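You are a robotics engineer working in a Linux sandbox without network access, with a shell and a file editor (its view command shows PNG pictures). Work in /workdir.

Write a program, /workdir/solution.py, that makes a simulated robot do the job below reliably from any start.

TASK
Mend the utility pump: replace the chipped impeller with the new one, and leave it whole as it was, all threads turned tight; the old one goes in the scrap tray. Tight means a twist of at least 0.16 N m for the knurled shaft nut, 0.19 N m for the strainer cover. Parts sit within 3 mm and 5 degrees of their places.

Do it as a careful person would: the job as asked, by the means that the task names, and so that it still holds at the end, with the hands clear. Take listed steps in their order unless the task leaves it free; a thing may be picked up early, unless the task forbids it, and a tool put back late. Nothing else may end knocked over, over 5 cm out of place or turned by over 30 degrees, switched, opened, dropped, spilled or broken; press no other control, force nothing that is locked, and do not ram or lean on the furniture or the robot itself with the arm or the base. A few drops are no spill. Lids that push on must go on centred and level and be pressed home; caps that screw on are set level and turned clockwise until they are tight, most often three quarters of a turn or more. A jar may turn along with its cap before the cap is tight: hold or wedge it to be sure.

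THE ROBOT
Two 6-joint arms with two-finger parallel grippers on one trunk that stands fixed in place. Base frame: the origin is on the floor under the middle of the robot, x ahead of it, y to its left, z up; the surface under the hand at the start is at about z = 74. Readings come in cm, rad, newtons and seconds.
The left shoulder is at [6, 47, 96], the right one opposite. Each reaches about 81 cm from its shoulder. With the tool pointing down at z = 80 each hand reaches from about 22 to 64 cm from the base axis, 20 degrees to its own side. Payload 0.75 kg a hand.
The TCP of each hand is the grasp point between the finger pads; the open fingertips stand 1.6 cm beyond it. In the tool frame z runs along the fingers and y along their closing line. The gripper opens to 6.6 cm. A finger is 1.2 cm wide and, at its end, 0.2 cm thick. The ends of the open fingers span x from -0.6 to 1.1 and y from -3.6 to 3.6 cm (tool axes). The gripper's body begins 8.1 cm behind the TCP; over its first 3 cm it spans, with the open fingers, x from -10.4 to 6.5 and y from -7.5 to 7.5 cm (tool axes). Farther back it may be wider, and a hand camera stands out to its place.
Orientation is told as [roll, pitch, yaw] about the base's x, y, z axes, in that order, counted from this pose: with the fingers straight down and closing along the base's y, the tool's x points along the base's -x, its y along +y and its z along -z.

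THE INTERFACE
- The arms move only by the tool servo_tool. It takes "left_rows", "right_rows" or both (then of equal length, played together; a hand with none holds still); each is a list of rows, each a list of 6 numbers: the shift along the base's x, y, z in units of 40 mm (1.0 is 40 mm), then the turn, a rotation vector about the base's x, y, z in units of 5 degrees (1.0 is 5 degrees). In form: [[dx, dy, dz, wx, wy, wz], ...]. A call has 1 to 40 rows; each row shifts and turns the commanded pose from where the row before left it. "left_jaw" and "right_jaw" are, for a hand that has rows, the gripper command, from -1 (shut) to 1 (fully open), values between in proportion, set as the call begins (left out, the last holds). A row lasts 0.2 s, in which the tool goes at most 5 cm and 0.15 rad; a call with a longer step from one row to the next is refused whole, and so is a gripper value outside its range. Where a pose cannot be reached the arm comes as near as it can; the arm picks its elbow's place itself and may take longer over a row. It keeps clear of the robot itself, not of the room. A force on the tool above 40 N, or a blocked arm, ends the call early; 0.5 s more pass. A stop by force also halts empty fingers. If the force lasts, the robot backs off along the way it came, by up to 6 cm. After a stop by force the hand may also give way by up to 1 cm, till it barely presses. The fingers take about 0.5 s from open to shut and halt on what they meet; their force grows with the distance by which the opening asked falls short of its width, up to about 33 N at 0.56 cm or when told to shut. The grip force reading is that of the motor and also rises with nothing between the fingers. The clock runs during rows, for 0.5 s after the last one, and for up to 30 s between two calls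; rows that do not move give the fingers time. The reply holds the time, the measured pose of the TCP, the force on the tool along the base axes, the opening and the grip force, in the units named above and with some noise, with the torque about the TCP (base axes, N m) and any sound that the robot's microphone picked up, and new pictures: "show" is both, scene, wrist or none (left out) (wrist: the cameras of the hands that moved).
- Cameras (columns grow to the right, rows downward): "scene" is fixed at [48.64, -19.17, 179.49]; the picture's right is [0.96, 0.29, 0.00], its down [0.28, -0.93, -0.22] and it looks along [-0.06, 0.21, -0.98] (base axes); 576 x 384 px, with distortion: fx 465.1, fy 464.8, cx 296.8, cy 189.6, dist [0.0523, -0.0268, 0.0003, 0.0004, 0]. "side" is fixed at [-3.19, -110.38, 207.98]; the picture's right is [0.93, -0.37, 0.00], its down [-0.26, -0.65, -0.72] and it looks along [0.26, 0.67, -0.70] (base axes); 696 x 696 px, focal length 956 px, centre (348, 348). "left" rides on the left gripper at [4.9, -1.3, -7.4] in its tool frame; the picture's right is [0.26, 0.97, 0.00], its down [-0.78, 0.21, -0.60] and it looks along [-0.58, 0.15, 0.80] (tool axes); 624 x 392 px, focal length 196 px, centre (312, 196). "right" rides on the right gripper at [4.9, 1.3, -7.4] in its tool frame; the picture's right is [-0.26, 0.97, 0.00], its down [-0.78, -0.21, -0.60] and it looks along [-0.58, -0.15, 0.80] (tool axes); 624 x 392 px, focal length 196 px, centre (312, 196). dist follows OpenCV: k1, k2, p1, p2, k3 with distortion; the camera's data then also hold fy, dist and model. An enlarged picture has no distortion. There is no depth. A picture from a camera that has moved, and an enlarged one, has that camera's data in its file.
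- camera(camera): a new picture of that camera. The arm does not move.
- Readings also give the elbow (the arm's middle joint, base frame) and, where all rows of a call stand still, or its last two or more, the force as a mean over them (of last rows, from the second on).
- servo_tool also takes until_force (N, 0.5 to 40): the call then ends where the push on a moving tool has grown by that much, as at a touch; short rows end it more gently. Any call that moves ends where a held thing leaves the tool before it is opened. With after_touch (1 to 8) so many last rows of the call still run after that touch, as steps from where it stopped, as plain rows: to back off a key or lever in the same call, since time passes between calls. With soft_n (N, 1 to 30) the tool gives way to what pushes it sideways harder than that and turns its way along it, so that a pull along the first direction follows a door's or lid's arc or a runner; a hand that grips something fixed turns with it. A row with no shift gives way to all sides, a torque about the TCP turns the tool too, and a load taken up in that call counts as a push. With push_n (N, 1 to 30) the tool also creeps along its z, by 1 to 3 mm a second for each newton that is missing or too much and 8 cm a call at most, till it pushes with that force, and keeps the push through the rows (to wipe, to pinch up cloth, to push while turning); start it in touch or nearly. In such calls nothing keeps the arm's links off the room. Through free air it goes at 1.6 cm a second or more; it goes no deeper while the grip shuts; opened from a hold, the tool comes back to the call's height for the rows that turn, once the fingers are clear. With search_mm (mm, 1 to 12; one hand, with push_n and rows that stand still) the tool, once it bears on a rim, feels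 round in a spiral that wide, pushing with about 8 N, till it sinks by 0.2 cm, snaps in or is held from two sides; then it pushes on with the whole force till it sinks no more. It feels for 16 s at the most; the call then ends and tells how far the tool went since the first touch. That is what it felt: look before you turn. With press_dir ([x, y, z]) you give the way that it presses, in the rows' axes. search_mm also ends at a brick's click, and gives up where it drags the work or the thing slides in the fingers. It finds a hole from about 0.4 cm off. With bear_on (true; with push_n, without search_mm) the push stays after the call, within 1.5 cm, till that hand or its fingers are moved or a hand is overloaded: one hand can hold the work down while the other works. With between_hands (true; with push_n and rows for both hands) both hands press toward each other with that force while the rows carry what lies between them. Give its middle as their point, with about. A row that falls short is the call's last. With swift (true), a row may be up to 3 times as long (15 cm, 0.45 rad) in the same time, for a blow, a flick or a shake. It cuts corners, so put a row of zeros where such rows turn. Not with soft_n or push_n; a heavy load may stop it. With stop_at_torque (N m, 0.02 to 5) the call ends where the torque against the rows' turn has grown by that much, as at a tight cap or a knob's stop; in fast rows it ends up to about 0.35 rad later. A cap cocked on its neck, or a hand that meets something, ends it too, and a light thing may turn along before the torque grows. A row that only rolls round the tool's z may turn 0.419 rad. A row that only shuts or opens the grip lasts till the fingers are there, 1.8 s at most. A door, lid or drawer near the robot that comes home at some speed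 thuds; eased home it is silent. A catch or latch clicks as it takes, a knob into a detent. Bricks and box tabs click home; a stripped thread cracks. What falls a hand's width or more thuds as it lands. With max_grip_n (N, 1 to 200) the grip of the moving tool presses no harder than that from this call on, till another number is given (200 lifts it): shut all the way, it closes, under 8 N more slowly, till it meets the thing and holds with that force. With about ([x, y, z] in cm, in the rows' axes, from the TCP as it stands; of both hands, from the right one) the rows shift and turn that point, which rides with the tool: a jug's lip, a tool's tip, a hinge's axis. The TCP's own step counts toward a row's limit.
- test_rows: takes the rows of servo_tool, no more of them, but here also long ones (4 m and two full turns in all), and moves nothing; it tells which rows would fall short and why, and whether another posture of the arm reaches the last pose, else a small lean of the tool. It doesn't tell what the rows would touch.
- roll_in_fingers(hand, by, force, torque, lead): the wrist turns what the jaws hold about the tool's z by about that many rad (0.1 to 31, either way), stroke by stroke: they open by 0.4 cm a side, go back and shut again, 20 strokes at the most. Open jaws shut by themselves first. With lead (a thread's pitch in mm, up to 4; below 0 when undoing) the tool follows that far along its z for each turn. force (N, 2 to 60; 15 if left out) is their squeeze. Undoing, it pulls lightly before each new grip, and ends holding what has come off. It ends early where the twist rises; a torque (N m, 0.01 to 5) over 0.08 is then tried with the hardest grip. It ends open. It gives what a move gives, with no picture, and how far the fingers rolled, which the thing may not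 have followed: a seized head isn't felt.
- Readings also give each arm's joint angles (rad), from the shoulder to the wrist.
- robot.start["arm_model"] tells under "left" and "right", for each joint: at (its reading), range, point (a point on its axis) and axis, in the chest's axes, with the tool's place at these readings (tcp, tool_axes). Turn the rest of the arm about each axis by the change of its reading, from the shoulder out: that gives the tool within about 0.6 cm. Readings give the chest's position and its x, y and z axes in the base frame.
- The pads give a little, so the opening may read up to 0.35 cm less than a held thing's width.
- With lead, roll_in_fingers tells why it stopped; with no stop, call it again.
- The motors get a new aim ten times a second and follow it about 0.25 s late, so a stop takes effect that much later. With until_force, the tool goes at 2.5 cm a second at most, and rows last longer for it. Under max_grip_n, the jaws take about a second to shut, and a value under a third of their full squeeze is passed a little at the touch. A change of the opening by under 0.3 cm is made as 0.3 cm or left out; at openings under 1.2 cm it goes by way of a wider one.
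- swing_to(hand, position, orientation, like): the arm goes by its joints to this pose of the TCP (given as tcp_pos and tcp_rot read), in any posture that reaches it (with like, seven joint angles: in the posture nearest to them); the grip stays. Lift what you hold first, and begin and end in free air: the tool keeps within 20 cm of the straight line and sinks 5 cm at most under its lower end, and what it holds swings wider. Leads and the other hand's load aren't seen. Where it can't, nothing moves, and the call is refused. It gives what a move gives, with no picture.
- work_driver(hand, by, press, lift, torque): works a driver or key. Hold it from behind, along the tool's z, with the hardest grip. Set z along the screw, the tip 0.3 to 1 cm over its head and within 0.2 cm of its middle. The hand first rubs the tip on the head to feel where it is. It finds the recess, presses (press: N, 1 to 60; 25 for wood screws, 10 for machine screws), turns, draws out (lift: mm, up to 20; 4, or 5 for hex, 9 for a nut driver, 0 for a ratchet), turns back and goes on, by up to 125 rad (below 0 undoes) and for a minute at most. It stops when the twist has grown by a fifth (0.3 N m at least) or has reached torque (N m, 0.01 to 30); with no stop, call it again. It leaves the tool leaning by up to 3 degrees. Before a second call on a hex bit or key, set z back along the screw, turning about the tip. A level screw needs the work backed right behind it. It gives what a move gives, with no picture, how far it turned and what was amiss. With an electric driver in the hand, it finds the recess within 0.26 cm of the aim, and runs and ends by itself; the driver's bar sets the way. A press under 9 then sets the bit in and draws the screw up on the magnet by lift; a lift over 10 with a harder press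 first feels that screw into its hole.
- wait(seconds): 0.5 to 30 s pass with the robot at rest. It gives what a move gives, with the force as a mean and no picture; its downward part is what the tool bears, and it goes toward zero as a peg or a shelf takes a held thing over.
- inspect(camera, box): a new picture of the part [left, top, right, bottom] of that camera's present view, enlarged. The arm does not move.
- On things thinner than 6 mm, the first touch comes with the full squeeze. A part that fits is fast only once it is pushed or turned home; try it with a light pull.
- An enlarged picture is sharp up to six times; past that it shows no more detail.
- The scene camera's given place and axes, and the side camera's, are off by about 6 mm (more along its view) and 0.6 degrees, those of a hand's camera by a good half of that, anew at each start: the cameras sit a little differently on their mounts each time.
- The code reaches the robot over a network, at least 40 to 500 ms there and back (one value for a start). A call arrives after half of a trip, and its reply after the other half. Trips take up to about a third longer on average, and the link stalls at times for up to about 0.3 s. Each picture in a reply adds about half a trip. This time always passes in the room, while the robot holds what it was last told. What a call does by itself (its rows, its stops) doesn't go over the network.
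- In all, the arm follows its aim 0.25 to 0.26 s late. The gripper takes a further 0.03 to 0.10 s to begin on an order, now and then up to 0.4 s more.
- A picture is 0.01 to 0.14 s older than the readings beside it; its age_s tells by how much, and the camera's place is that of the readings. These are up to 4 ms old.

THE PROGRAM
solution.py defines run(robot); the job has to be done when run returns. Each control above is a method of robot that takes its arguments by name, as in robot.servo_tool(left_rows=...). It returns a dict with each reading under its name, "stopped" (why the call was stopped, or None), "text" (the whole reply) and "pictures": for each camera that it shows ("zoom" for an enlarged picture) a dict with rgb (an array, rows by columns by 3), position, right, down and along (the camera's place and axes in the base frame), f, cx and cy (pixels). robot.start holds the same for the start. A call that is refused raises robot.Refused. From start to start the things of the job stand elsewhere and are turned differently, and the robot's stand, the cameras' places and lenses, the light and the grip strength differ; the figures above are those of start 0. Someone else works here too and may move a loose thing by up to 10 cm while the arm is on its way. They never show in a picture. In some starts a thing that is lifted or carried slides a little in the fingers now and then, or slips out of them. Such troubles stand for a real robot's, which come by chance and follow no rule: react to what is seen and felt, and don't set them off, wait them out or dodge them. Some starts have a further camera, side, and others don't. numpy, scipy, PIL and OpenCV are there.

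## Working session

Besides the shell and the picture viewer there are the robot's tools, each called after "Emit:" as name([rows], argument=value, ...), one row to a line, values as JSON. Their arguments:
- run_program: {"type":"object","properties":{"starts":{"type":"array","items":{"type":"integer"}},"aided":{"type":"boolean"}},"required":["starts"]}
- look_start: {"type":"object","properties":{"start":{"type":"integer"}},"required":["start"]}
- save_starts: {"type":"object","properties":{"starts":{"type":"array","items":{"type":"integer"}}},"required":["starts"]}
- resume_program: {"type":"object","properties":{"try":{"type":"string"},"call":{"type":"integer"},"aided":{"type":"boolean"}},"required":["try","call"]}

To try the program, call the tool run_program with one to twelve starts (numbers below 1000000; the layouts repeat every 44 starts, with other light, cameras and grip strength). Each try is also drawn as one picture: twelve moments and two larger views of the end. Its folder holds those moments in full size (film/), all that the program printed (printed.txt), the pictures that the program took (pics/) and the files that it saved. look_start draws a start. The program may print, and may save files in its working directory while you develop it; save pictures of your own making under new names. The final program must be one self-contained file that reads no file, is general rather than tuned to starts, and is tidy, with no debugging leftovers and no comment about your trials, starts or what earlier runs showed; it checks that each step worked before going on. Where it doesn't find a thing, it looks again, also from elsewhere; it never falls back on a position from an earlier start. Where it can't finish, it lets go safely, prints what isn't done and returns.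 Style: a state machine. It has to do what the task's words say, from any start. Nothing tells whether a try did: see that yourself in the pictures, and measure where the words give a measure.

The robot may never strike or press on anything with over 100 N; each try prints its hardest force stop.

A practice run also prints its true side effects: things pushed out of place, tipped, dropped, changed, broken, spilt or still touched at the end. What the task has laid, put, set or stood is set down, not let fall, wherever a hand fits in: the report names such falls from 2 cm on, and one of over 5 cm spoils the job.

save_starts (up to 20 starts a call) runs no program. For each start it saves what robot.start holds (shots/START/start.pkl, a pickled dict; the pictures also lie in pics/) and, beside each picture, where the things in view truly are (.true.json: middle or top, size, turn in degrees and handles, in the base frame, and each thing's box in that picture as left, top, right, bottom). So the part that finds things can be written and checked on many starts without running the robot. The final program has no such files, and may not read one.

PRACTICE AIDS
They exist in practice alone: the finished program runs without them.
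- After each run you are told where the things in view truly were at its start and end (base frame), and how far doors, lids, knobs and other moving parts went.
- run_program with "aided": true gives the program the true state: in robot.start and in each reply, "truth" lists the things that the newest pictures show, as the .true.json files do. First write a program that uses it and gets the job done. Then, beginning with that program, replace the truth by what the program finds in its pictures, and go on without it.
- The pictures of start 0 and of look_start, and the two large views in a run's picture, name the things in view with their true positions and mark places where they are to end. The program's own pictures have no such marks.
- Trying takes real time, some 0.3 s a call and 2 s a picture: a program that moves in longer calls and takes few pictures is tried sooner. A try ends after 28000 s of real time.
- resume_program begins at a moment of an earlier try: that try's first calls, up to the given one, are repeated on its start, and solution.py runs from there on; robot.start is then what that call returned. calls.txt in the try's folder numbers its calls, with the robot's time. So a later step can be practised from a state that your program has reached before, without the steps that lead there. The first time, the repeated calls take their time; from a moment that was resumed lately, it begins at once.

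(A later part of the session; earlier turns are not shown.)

```bash
cd /workdir; grep -v "level\|fit_pump\|fit_board\|settle\|sh0\.[0-5]" runs/048_start55/trace.txt | awk '$1<=800' | cut -c1-210
```

```text
501 t0 STATE start nut real 415
502 t710    go [1]  l [38.79 28.38 95.38] y30 [1.5 1.1] F[ 0. -1. -6.] Mz0.03 w2.17 | [37.1, 29.6, 94.0] [93.4, 94.7] y-100.0 t178
503 t713    go [1]  l [49.33 13.77 95.69] y119 [ 3.1 -0.1] F[-13.  10.  -3.] Mz-0.1 w2.17 | [47.9, 15.0, 94.3] [93.7, 95.0] y-11.0 t178
505 t713     fit_thing shaft nut [49.23 13.71 93.65] y89 t1.0 [38 16 22 18] sh0.87 | [47.9, 15.0, 94.4] [93.7, 95.0] y-11.0 t178
505 t713    _well_held [1] True  
508 t716     fit_thing shaft nut [49.4  13.63 93.33] y90 t0.4 [39 18 21 15] sh0.86 | [48.1, 14.9, 94.0] [93.4, 94.6] y-10.0 t179
511 t721    lower [3] 0.92 l [49.66 13.77 93.55] y120 [ 1.6 -0.4] F[ 1. -2.  4.] Mz0.04 w2.17 | [48.4, 15.0, 92.1] [91.5, 92.8] y-10.0 t179
512 t721     fit_thing shaft nut [49.74 13.66 91.51] y90 t0.7 [36 18 20 12] sh0.80 | [48.4, 15.0, 92.1] [91.5, 92.8] y-10.0 t179
514 t724    lower [2] 0.29 l [49.69 13.9  92.86] y120 [ 1.7 -0.4] F[ 2. -4.  3.] Mz0.11 w2.17 | [48.4, 15.1, 91.5] [90.8, 92.1] y-10.0 t179
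519 t729    lower [5] -0.34 l [49.68 13.85 92.03] y120 [ 1.4 -0.5] F[ 6. -4.  8.] Mz-0.03 w2.17 | [48.4, 15.0, 90.6] [90.0, 91.3] y-10.0 t179
520 t729     fit_thing shaft nut [49.73 13.75 89.92] y90 t0.3 [37 14 21 16] sh0.82 | [48.4, 15.0, 90.6] [90.0, 91.3] y-10.0 t179
520 t729    _offer [19] [-0.01  0.03  2.71] y90 t0.3  
521 t740    roll [1]  l [49.71 13.79 91.4 ] y-194 [0.8 0. ] F[-2.  0.  5.] Mz0.1 w2.17 | [48.5, 15.1, 90.1] [89.5, 90.7] y37.0 t180
523 t744    comes_away [2] True l [49.38 14.   93.2 ] y-194 [1.9 1.5] F[-7.  5. -4.] Mz0.07 w2.17 | [48.1, 15.3, 91.9] [91.3, 92.6] y37.0 t178
524 t745 SETBACK the shaft nut hasn't caught its thread
524 t745 STATE fetch nut real 487
525 t745     fit_thing shaft nut [49.52 13.96 93.17] y136 t0.5 [39 15 23  9] sh0.80 | [48.2, 15.2, 93.9] [93.2, 94.5] y37.0 t178
525 t745    _well_held [1] True  
525 t745 STATE start nut real 488
527 t756    go [2]  l [50.15 14.09 96.22] y119 [4.3 0.8] F[-14.  11.  -4.] Mz-0.14 w2.17 | [48.9, 15.4, 94.9] [94.2, 95.6] y-10.0 t176
529 t756     fit_thing shaft nut [50.15 14.07 94.21] y89 t2.5 [40 13 20 15] sh0.82 | [48.9, 15.4, 94.9] [94.2, 95.6] y-10.0 t176
529 t756    _well_held [1] True  
534 t761     fit_thing shaft nut [49.85 13.86 93.09] y90 t0.3 [36 17 19  8] sh0.75 | [48.6, 15.2, 93.8] [93.2, 94.5] y-9.0 t178
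537 t766    lower [3] 0.69 l [49.61 13.93 93.09] y120 [ 2.1 -0.1] F[ 14. -10.   1.] Mz-0.09 w2.17 | [48.4, 15.1, 91.9] [91.2, 92.5] y-9.0 t179
538 t766     fit_thing shaft nut [49.68 13.82 91.21] y90 t0.5 [37 16 16 11] sh0.75 | [48.4, 15.1, 91.9] [91.2, 92.5] y-9.0 t179
541 t770    lower [3] 0.38 l [49.71 13.84 92.71] y120 [ 1.8 -0.6] F[ 9. -5.  1.] Mz-0.13 w2.17 | [48.5, 15.0, 91.5] [90.8, 92.1] y-9.0 t179
550 t780    lower [9] -0.74 l [49.64 13.82 91.38] y120 [ 0.9 -1.3] F[ 6. -4.  8.] Mz-0.09 w2.17 | [48.4, 15.0, 90.2] [89.5, 90.8] y-9.0 t179
551 t780     fit_thing shaft nut [49.69 13.74 89.35] y90 t1.1 [32 15 23 13] sh0.78 | [48.4, 15.0, 90.2] [89.5, 90.8] y-9.0 t179
551 t780    _offer [26] [-0.02  0.02  2.21] y91 t1.1  
553 t784    free_spot [0] ([39.97 35.73 75.4 ], -0.84)  
554 t789    go [1]  l [40.47 35.71 96.28] y-19 [-1.4  0.4] F[ 9. -4. -0.] Mz0.09 w2.17 | [39.1, 37.0, 95.1] [94.4, 95.7] y-147.0 t179
555 t791    go [1]  l [40.44 35.73 90.66] y-18 [-1.7 -0.7] F[ 1. -1.  2.] Mz0.12 w2.17 | [39.1, 37.1, 89.5] [88.8, 90.1] y-147.0 t179
557 t792    go [1]  l [40.33 35.91 81.81] y-18 [-1.6 -0.7] F[1. 0. 2.] Mz0.09 w2.15 | [38.8, 37.2, 80.6] [80.0, 81.3] y-153.0 t179
558 t792     fit_thing shaft nut [40.24 35.91 79.81] y-48 t1.4 [36 11 23 19] sh0.83 | [38.8, 37.2, 80.6] [80.0, 81.3] y-153.0 t179
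568 t806    lower [10] -0.29 l [39.92 35.73 77.11] y-18 [-1.5 -0.2] F[-10.   4.  14.] Mz0.04 w2.15 | [38.3, 37.0, 76.0] [75.4, 76.6] y-155.0 t180
569 t809    let_go [1]  l [39.59 35.76 80.93] y-19 [-1.3  0.8] F[-0. -1. -6.] Mz0.06 w3.65 
569 t809 SETBACK the shaft nut meets no thread: it is the wrong way up
569 t809 STATE fetch nut real 568
570 t810    go [1]  l [39.25 36.   85.29] y-19 [-1.7  1.9] F[-0. -1. -6.] Mz0.09 w6.61 
571 t812    go [1]  l [33.33 38.65 89.47] y-19 [-13.3 -35.4] F[ 6. -4. -1.] Mz0.06 w6.61 
574 t812     fit_thing shaft nut [39.68 35.75 75.36] y0 t0.7 [44 22 22 19] sh0.92 | [38.4, 37.1, 76.0] [75.4, 76.6] y-155.0 t180
574 t812 SETBACK the shaft nut has to be taken anew
574 t812 STATE re-lay nut real 572
575 t815    go [1]  l [33.23 38.68 89.68] y-19 [-13.4 -36.2] F[ 1. -1.  2.] Mz0.05 w6.61 
578 t815     fit_thing shaft nut [39.69 35.74 75.39] y-0 t0.6 [44 23 21 20] sh0.93 | [38.4, 37.1, 76.0] [75.4, 76.6] y-155.0 t180
579 t818    go [1]  l [39.48 36.12 86.07] y-19 [-13.  -35.8] F[-0. -1.  1.] Mz0.13 w3.6 
580 t819    go [1]  l [39.67 36.13 82.58] y-19 [-13.  -36.2] F[ 2. -0.  4.] Mz0.04 w3.6 
581 t819     fit_thing shaft nut [39.95 35.62 77.65] y-73 t178.8 [44 23 22 13] sh0.88 | [38.4, 37.1, 76.0] [75.4, 76.6] y-155.0 t180
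584 t823     fit_thing shaft nut [39.9  35.62 77.53] y-56 t178.3 [42 23 19 15] sh0.85 | [38.4, 37.1, 76.0] [75.4, 76.6] y-155.0 t180
589 t830    grab [1] True l [39.49 35.75 78.19] y-19 [-13.4 -35.4] F[-6.  1.  4.] Mz0.05 w2.09 | [38.6, 37.0, 76.1] [75.4, 76.7] y-163.0 t179
590 t832    free_spot [0] ([39.88 27.73 75.4 ], -2.41)  
591 t834    go [1]  l [39.23 36.06 85.7 ] y-19 [-13.4 -34.2] F[ 0. -0. -2.] Mz-0.13 w2.09 | [38.5, 37.4, 83.7] [83.1, 84.3] y-162.0 t179
592 t835    go [1]  l [39.31 36.11 85.78] y-23 [-11.9 -34.2] F[-0.  2. -0.] Mz-0.08 w2.09 | [38.7, 37.5, 83.8] [83.1, 84.5] y-165.0 t176
593 t836    go [1]  l [39.32 36.09 85.79] y-24 [-11.4 -34.4] F[ 2.  2. -1.] Mz-0.11 w2.09 | [38.7, 37.5, 83.8] [83.1, 84.6] y-165.0 t175
595 t838    go [1]  l [39.36 36.24 86.55] y-24 [-11.6 -33. ] F[-0. -1. -4.] Mz-0.02 w2.09 | [38.8, 37.0, 84.8] [84.2, 85.5] y-166.0 t177
596 t843    go [1]  l [40.07 27.53 87.12] y-119 [ 35.1 -18.5] F[-4.  7.  1.] Mz-0.04 w2.09 | [38.9, 29.5, 85.3] [83.6, 87.0] y130.0 t106
597 t844    go [1]  l [40.12 27.28 80.33] y-119 [ 34.9 -18.6] F[ 2. -1.  3.] Mz0.02 w2.09 | [38.9, 29.2, 78.5] [76.9, 80.2] y130.0 t106
598 t844     fit_thing shaft nut [40.44 27.85 79.11] y-136 t103.4 [38 23 17 20] sh0.89 | [38.9, 29.2, 78.5] [76.8, 80.2] y130.0 t106
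606 t854    lower [7] 1.53 l [39.39 26.86 78.14] y-119 [ 35.1 -21.3] F[-4.  0. 11.] Mz0.07 w2.09 | [38.3, 28.9, 76.5] [75.0, 78.1] y150.0 t90
607 t857    let_go [1]  l [39.33 27.27 82.08] y-120 [ 35.7 -20.3] F[ 2. -3. -6.] Mz-0.04 w3.57 
607 t857 STATE fetch nut real 619
608 t859    go [1]  l [39.39 27.18 87.53] y-120 [ 36.3 -17.6] F[-1. -0. -5.] Mz-0.05 w6.58 
609 t865    go [1]  l [35.9  21.45 89.55] y57 [ 33.8 -20.7] F[-4.  8.  2.] Mz-0.16 w6.58 
619 t865     fit_tilted shaft nut [40.28 29.47 77.26] y5 t92.1 [40 22 19 20] sh0.87 | [38.0, 29.1, 76.5] [74.9, 78.1] y150.0 t90
619 t865 SETBACK the shaft nut has to be taken anew
619 t865 STATE re-lay nut real 632
620 t871    go [1]  l [35.68 21.68 89.56] y60 [ 34.6 -19.5] F[-3.  4. -1.] Mz-0.21 w6.58 
630 t871     fit_tilted shaft nut [40.23 29.46 77.22] y5 t92.1 [40 21 18 20] sh0.85 | [38.0, 29.1, 76.5] [74.9, 78.1] y150.0 t90
631 t878    go [1]  l [40.01 27.83 86.11] y61 [ 34.1 -19.5] F[ 0. -1.  3.] Mz0.21 w3.57 
632 t879    go [1]  l [39.9  27.95 83.37] y60 [ 34.1 -19.7] F[ 1. -1.  4.] Mz0.03 w3.57 
634 t880     fit_thing shaft nut [40.26 29.24 76.93] y4 t91.9 [47 19 24 20] sh0.95 | [38.0, 29.1, 76.5] [74.9, 78.1] y150.0 t90
638 t885     fit_thing shaft nut [40.23 29.08 76.91] y4 t92.0 [41 20 22 20] sh0.89 | [38.0, 29.1, 76.5] [74.9, 78.1] y150.0 t90
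643 t893    grab [1] True l [39.69 27.89 77.95] y61 [ 33.6 -18.1] F[-2.  4.  4.] Mz0.02 w2.17 | [38.0, 29.0, 76.5] [74.9, 78.1] y151.0 t90
644 t894    free_spot [0] ([39.88 27.73 75.4 ], -3.07)  
645 t896    go [1]  l [39.74 28.29 89.19] y60 [ 36.2 -17.7] F[ 1.  1. -6.] Mz-0.02 w2.17 | [38.1, 29.4, 87.7] [86.1, 89.3] y152.0 t88
646 t902    go [1]  l [39.94 27.2  89.32] y-119 [ 35.3 -18.3] F[-6.  7. -1.] Mz0.02 w2.17 | [38.5, 28.7, 88.2] [87.2, 89.2] y-64.0 t164
648 t904    go [1]  l [39.87 26.84 81.18] y-120 [ 35.  -18.6] F[0. 1. 3.] Mz0.06 w2.17 | [38.9, 29.0, 80.5] [79.5, 81.5] y-64.0 t166
649 t904     fit_thing shaft nut [40.25 27.5  79.76] y-173 t13.6 [37 24 14 16] sh0.86 | [38.9, 29.0, 80.5] [79.5, 81.4] y-64.0 t166
660 t918    lower [10] 0.01 l [39.45 27.02 76.8 ] y-122 [ 35.5 -21. ] F[-4.  4.  9.] Mz0.07 w2.17 | [38.5, 29.2, 76.2] [75.3, 77.0] y-65.0 t170
661 t921    let_go [1]  l [39.44 26.85 80.66] y-122 [ 35.6 -20.5] F[ 3. -5. -6.] Mz-0.01 w3.57 
661 t921 STATE fetch nut real 689
662 t922    go [1]  l [39.64 26.97 88.08] y-122 [ 36.2 -18. ] F[ 1. -0. -6.] Mz-0.06 w6.58 
663 t928    go [1]  l [41.12 28.81 89.19] y30 [1.  0.2] F[ 1. -0. -4.] Mz-0.16 w6.58 
666 t928     fit_thing shaft nut [39.84 27.88 75.37] y0 t0.5 [43 22 21 12] sh0.84 | [38.5, 29.1, 76.0] [75.4, 76.6] y-65.0 t180
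667 t931    go [1]  l [40.67 27.78 86.2 ] y30 [ 0.  -1.4] F[2. 0. 5.] Mz-0.13 w3.57 
668 t932    go [1]  l [40.33 27.85 82.48] y30 [-0.1 -1.3] F[2. 0. 4.] Mz-0.05 w3.57 
670 t933     fit_thing shaft nut [39.83 27.79 75.33] y0 t0.3 [48 24 14 15] sh0.87 | [38.5, 29.1, 76.0] [75.4, 76.6] y-65.0 t180
675 t940     fit_thing shaft nut [39.86 27.74 75.31] y0 t0.4 [48 23 14 17] sh0.88 | [38.5, 29.1, 76.0] [75.4, 76.6] y-65.0 t180
679 t946    grab [1] True l [39.91 27.81 77.33] y30 [ 0.3 -0.1] F[-2.  2.  4.] Mz-0.06 w2.17 | [38.4, 29.2, 76.0] [75.4, 76.6] y-65.0 t180
681 t947     fit_thing shaft nut [39.21 28.16 78.24] y0 t2.6 [37 24  3 19] sh0.76 | [37.8, 29.5, 79.0] [78.3, 79.6] y-65.0 t178
681 t947    _well_held [1] True  
681 t947 STATE start nut real 712
682 t950    go [1]  l [39.34 28.16 95.34] y31 [1.9 1.8] F[ 1. -1. -6.] Mz0.11 w2.17 | [37.8, 29.5, 94.0] [93.3, 94.6] y-66.0 t177
683 t953    go [1]  l [50.   13.79 95.57] y119 [2.8 0.1] F[-13.  11.  -3.] Mz-0.11 w2.17 | [48.6, 15.1, 94.2] [93.5, 94.9] y23.0 t178
685 t953     fit_thing shaft nut [49.86 13.8  93.47] y88 t2.0 [39 15 20 17] sh0.84 | [48.6, 15.1, 94.2] [93.5, 94.9] y23.0 t178
685 t953    _well_held [1] True  
689 t958     fit_thing shaft nut [49.78 13.7  92.82] y90 t0.2 [39 18 20 15] sh0.85 | [48.5, 15.1, 93.6] [93.0, 94.2] y24.0 t179
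691 t961    lower [2] 1.29 l [49.83 13.77 93.89] y120 [0.8 0.6] F[11. -9.  2.] Mz-0.07 w2.17 | [48.6, 15.1, 92.6] [91.9, 93.2] y24.0 t179
692 t961     fit_thing shaft nut [49.81 13.74 91.81] y89 t1.3 [33 17 20 13] sh0.76 | [48.6, 15.1, 92.6] [91.9, 93.2] y24.0 t179
695 t965    lower [3] 0.29 l [49.76 13.78 92.85] y120 [0.6 0.4] F[11. -7.  2.] Mz-0.11 w2.15 | [48.5, 15.1, 91.5] [90.9, 92.1] y24.0 t179
704 t975    lower [9] -0.88 l [49.73 13.7  91.48] y120 [ 0.2 -0. ] F[ 5. -3.  7.] Mz-0.08 w2.15 | [48.5, 15.0, 90.1] [89.5, 90.7] y24.0 t180
705 t975     fit_thing shaft nut [49.72 13.61 89.36] y89 t1.2 [35 16 23 18] sh0.85 | [48.5, 15.0, 90.1] [89.5, 90.7] y24.0 t180
705 t975    _offer [24] [-0.   -0.02  2.22] y90 t1.2  
707 t980    free_spot [0] ([39.97 35.73 75.4 ], -0.86)  
708 t984    go [1]  l [40.43 35.34 95.52] y-18 [-1.9  0. ] F[ 8. -4. -1.] Mz0.13 w2.09 | [39.1, 36.7, 94.2] [93.5, 94.8] y-124.0 t178
709 t986    go [1]  l [40.33 35.48 90.13] y-19 [-2.2 -1. ] F[ 0. -1.  4.] Mz0.12 w2.09 | [39.1, 36.9, 88.8] [88.1, 89.4] y-124.0 t178
711 t988    go [1]  l [40.19 35.63 81.55] y-18 [-2.5 -0.9] F[-3.  0.  2.] Mz0.16 w2.09 | [38.8, 36.9, 80.2] [79.6, 80.9] y-124.0 t178
712 t988     fit_thing shaft nut [40.17 35.58 79.45] y-49 t2.5 [38 17 24 18] sh0.91 | [38.8, 36.9, 80.2] [79.6, 80.9] y-124.0 t178
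723 t1002    lower [10] -0.21 l [39.93 35.67 77.29] y-19 [-0.5 -0.7] F[-5.  1. 14.] Mz-0.05 w2.09 | [38.5, 37.0, 76.0] [75.4, 76.6] y-125.0 t180
724 t1006    let_go [1]  l [39.43 35.84 80.89] y-19 [0.  0.7] F[-1. -0. -6.] Mz0.07 w3.6 
724 t1006 SETBACK the shaft nut meets no thread: it is the wrong way up
724 t1006 STATE fetch nut real 792
725 t1007    go [1]  l [39.11 35.63 85.21] y-19 [-0.6  1.5] F[ 0. -0. -6.] Mz0.07 w6.58 
726 t1009    go [1]  l [33.26 38.13 89.33] y-19 [-13.6 -36. ] F[ 5. -3. -0.] Mz0.03 w6.58 
729 t1009     fit_thing shaft nut [39.81 35.71 75.36] y-0 t0.7 [42 23 21 19] sh0.91 | [38.5, 37.0, 76.0] [75.4, 76.6] y-125.0 t180
729 t1009 SETBACK the shaft nut has to be taken anew
729 t1009 STATE re-lay nut real 797
730 t1011    go [1]  l [33.27 38.18 89.54] y-19 [-13.4 -36.6] F[ 1. -1.  3.] Mz0.0 w6.58 
733 t1011     fit_thing shaft nut [39.81 35.71 75.41] y-0 t0.6 [42 22 20 18] sh0.88 | [38.5, 37.0, 76.0] [75.4, 76.6] y-125.0 t180
734 t1014    go [1]  l [39.18 35.83 86.07] y-18 [-11.6 -34.5] F[-6.  4.  2.] Mz-0.03 w3.6 
735 t1016    go [1]  l [39.69 35.63 82.69] y-18 [-12.8 -36.5] F[ 1. -2.  4.] Mz-0.03 w3.6 
737 t1017     fit_thing shaft nut [39.79 35.77 76.89] y-92 t179.6 [42 23 22 16] sh0.89 | [38.5, 37.0, 76.0] [75.4, 76.6] y-125.0 t180
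741 t1022     fit_thing shaft nut [39.83 35.69 76.83] y-153 t179.6 [43 22 19 12] sh0.83 | [38.5, 37.0, 76.0] [75.4, 76.6] y-125.0 t180
746 t1030    grab [1] True l [39.54 35.74 77.51] y-19 [-12.5 -36.2] F[-0.  2.  4.] Mz0.02 w2.09 | [38.6, 37.0, 76.1] [75.5, 76.7] y-125.0 t180
747 t1031    free_spot [0] ([39.88 27.73 75.4 ], -2.41)  
748 t1033    go [1]  l [39.14 35.51 85.69] y-20 [-13.4 -34.9] F[ 0.  2. -2.] Mz-0.1 w2.09 | [38.0, 36.4, 84.2] [83.5, 84.8] y-127.0 t179
749 t1038   STOP stopped in row 21 (left hand): the held thing left the tool; the commanded pose is now the measured one
749 t1038   SOUND heard: thud
749 t1038    go [1] stopped in row 21 (left hand): the held thing left the tool; the commanded pose is now the measured one l [40.12 27.86 88.48] y-117 [ 34.5 -18. ] F[1. 0. 0.] Mz-0.07 w0.0 | [40.1, 31.5, 76.5
750 t1040 SETBACK the shaft nut has left the fingers
750 t1040 STATE re-lay nut real 825
751 t1046    go [1]  l [40.92 29.41 88.95] y31 [2.  2.2] F[ 2. -1. -4.] Mz-0.13 w6.61 
760 t1046     fit_tilted shaft nut [41.94 30.85 76.27] y-4 t90.2 [31 36 17 12] sh0.89 | [40.1, 31.5, 76.5] [75.4, 77.6] y140.0 t90
761 t1053    go [1]  l [41.3  29.67 86.16] y50 [ 29.8 -23.4] F[2. 0. 3.] Mz-0.08 w3.6 
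762 t1055    go [1]  l [41.31 29.74 82.26] y50 [ 30.  -23.7] F[ 1. -0.  3.] Mz-0.01 w3.6 
764 t1056     fit_thing shaft nut [42.35 30.57 76.79] y-4 t91.1 [44 24 18 20] sh0.91 | [40.1, 31.5, 76.5] [75.4, 77.6] y140.0 t90
769 t1062     fit_thing shaft nut [42.32 30.54 76.78] y-4 t91.4 [42 24 17 20] sh0.89 | [40.1, 31.5, 76.5] [75.4, 77.6] y140.0 t90
774 t1069    grab [1] True l [41.49 29.57 77.69] y49 [ 29.1 -24.3] F[ 2. -2.  2.] Mz0.11 w2.17 | [40.0, 31.5, 76.5] [75.4, 77.6] y140.0 t90
775 t1071    free_spot [0] ([39.88 27.73 75.4 ], -3.01)  
776 t1072    go [1]  l [41.15 29.84 88.34] y50 [ 31.8 -21.6] F[ 0.  0. -7.] Mz-0.02 w2.17 | [39.7, 31.7, 87.1] [86.0, 88.3] y142.0 t90
777 t1078    go [1]  l [39.67 27.54 89.21] y-119 [ 35.  -20.8] F[-5.  7.  0.] Mz-0.05 w2.15 | [38.4, 29.7, 88.2] [87.4, 89.1] y-21.0 t168
779 t1080    go [1]  l [39.86 27.33 80.89] y-119 [ 35.2 -20.9] F[1. 0. 3.] Mz0.05 w2.15 | [38.9, 29.3, 80.2] [79.4, 81.0] y-21.0 t168
780 t1080     fit_thing shaft nut [40.26 27.9  79.45] y-170 t11.9 [37 24 13 15] sh0.84 | [38.9, 29.3, 80.2] [79.4, 81.0] y-21.0 t168
791 t1094    lower [10] -0.15 l [39.58 26.94 76.69] y-123 [ 35.  -22.2] F[-5.  4. 10.] Mz-0.14 w2.12 | [38.5, 28.9, 76.1] [75.4, 76.7] y-17.0 t177
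792 t1097    let_go [1]  l [39.47 26.91 80.43] y-123 [ 35.3 -21.2] F[ 4. -4. -6.] Mz-0.07 w3.6 
792 t1097 STATE fetch nut real 890
793 t1098    go [1]  l [39.32 27.14 85.37] y-123 [ 35.7 -20.9] F[-0.  0. -6.] Mz-0.06 w3.6 
794 t1104    go [1]  l [ 30.17  46.76 103.87] y0 [1.5 1.3] F[ 0. -0. -5.] Mz-0.1 w3.6 
795 t1104     find_board [47.75 13.64 75.4 ] y-1 t0.0 [48 50 50 50] sh0.99
796 t1106    go [1]  l [ 38.03  33.72 101.58] y1 [1.8 0.9] F[-6.  4. -3.] Mz-0.08 w3.6 
797 t1106     find_mount [ 4.74 -1.37 -7.63]
799 t1110    go [1]  l [ 30.43  46.79 104.27] y1 [1.  0.3] F[6. 1. 2.] Mz-0.04 w3.6 
800 t1113    go [1]  r [ 37.94  -6.29 101.44] y0 [-0.1  0.1] F[-10. -16.  -7.] Mz0.13 w6.55 
```

```bash
cd /workdir && wc -l src/*.py dev/dbg.py && cat dev/mk.sh
```

```text
   76 src/a_geom.py
  217 src/b_view.py
  291 src/c_shapes.py
  372 src/e_hand.py
  351 src/f_bench.py
  427 src/g_job.py
  131 dev/dbg.py
 1865 total
#!/bin/bash
# mk.sh ["python settings"]
cd /workdir; cat src/*.py dev/dbg.py > solution.py; echo "$1" >> solution.py; python3 -m py_compile solution.py && python3 -m pyflakes solution.py 2>/dev/null
```

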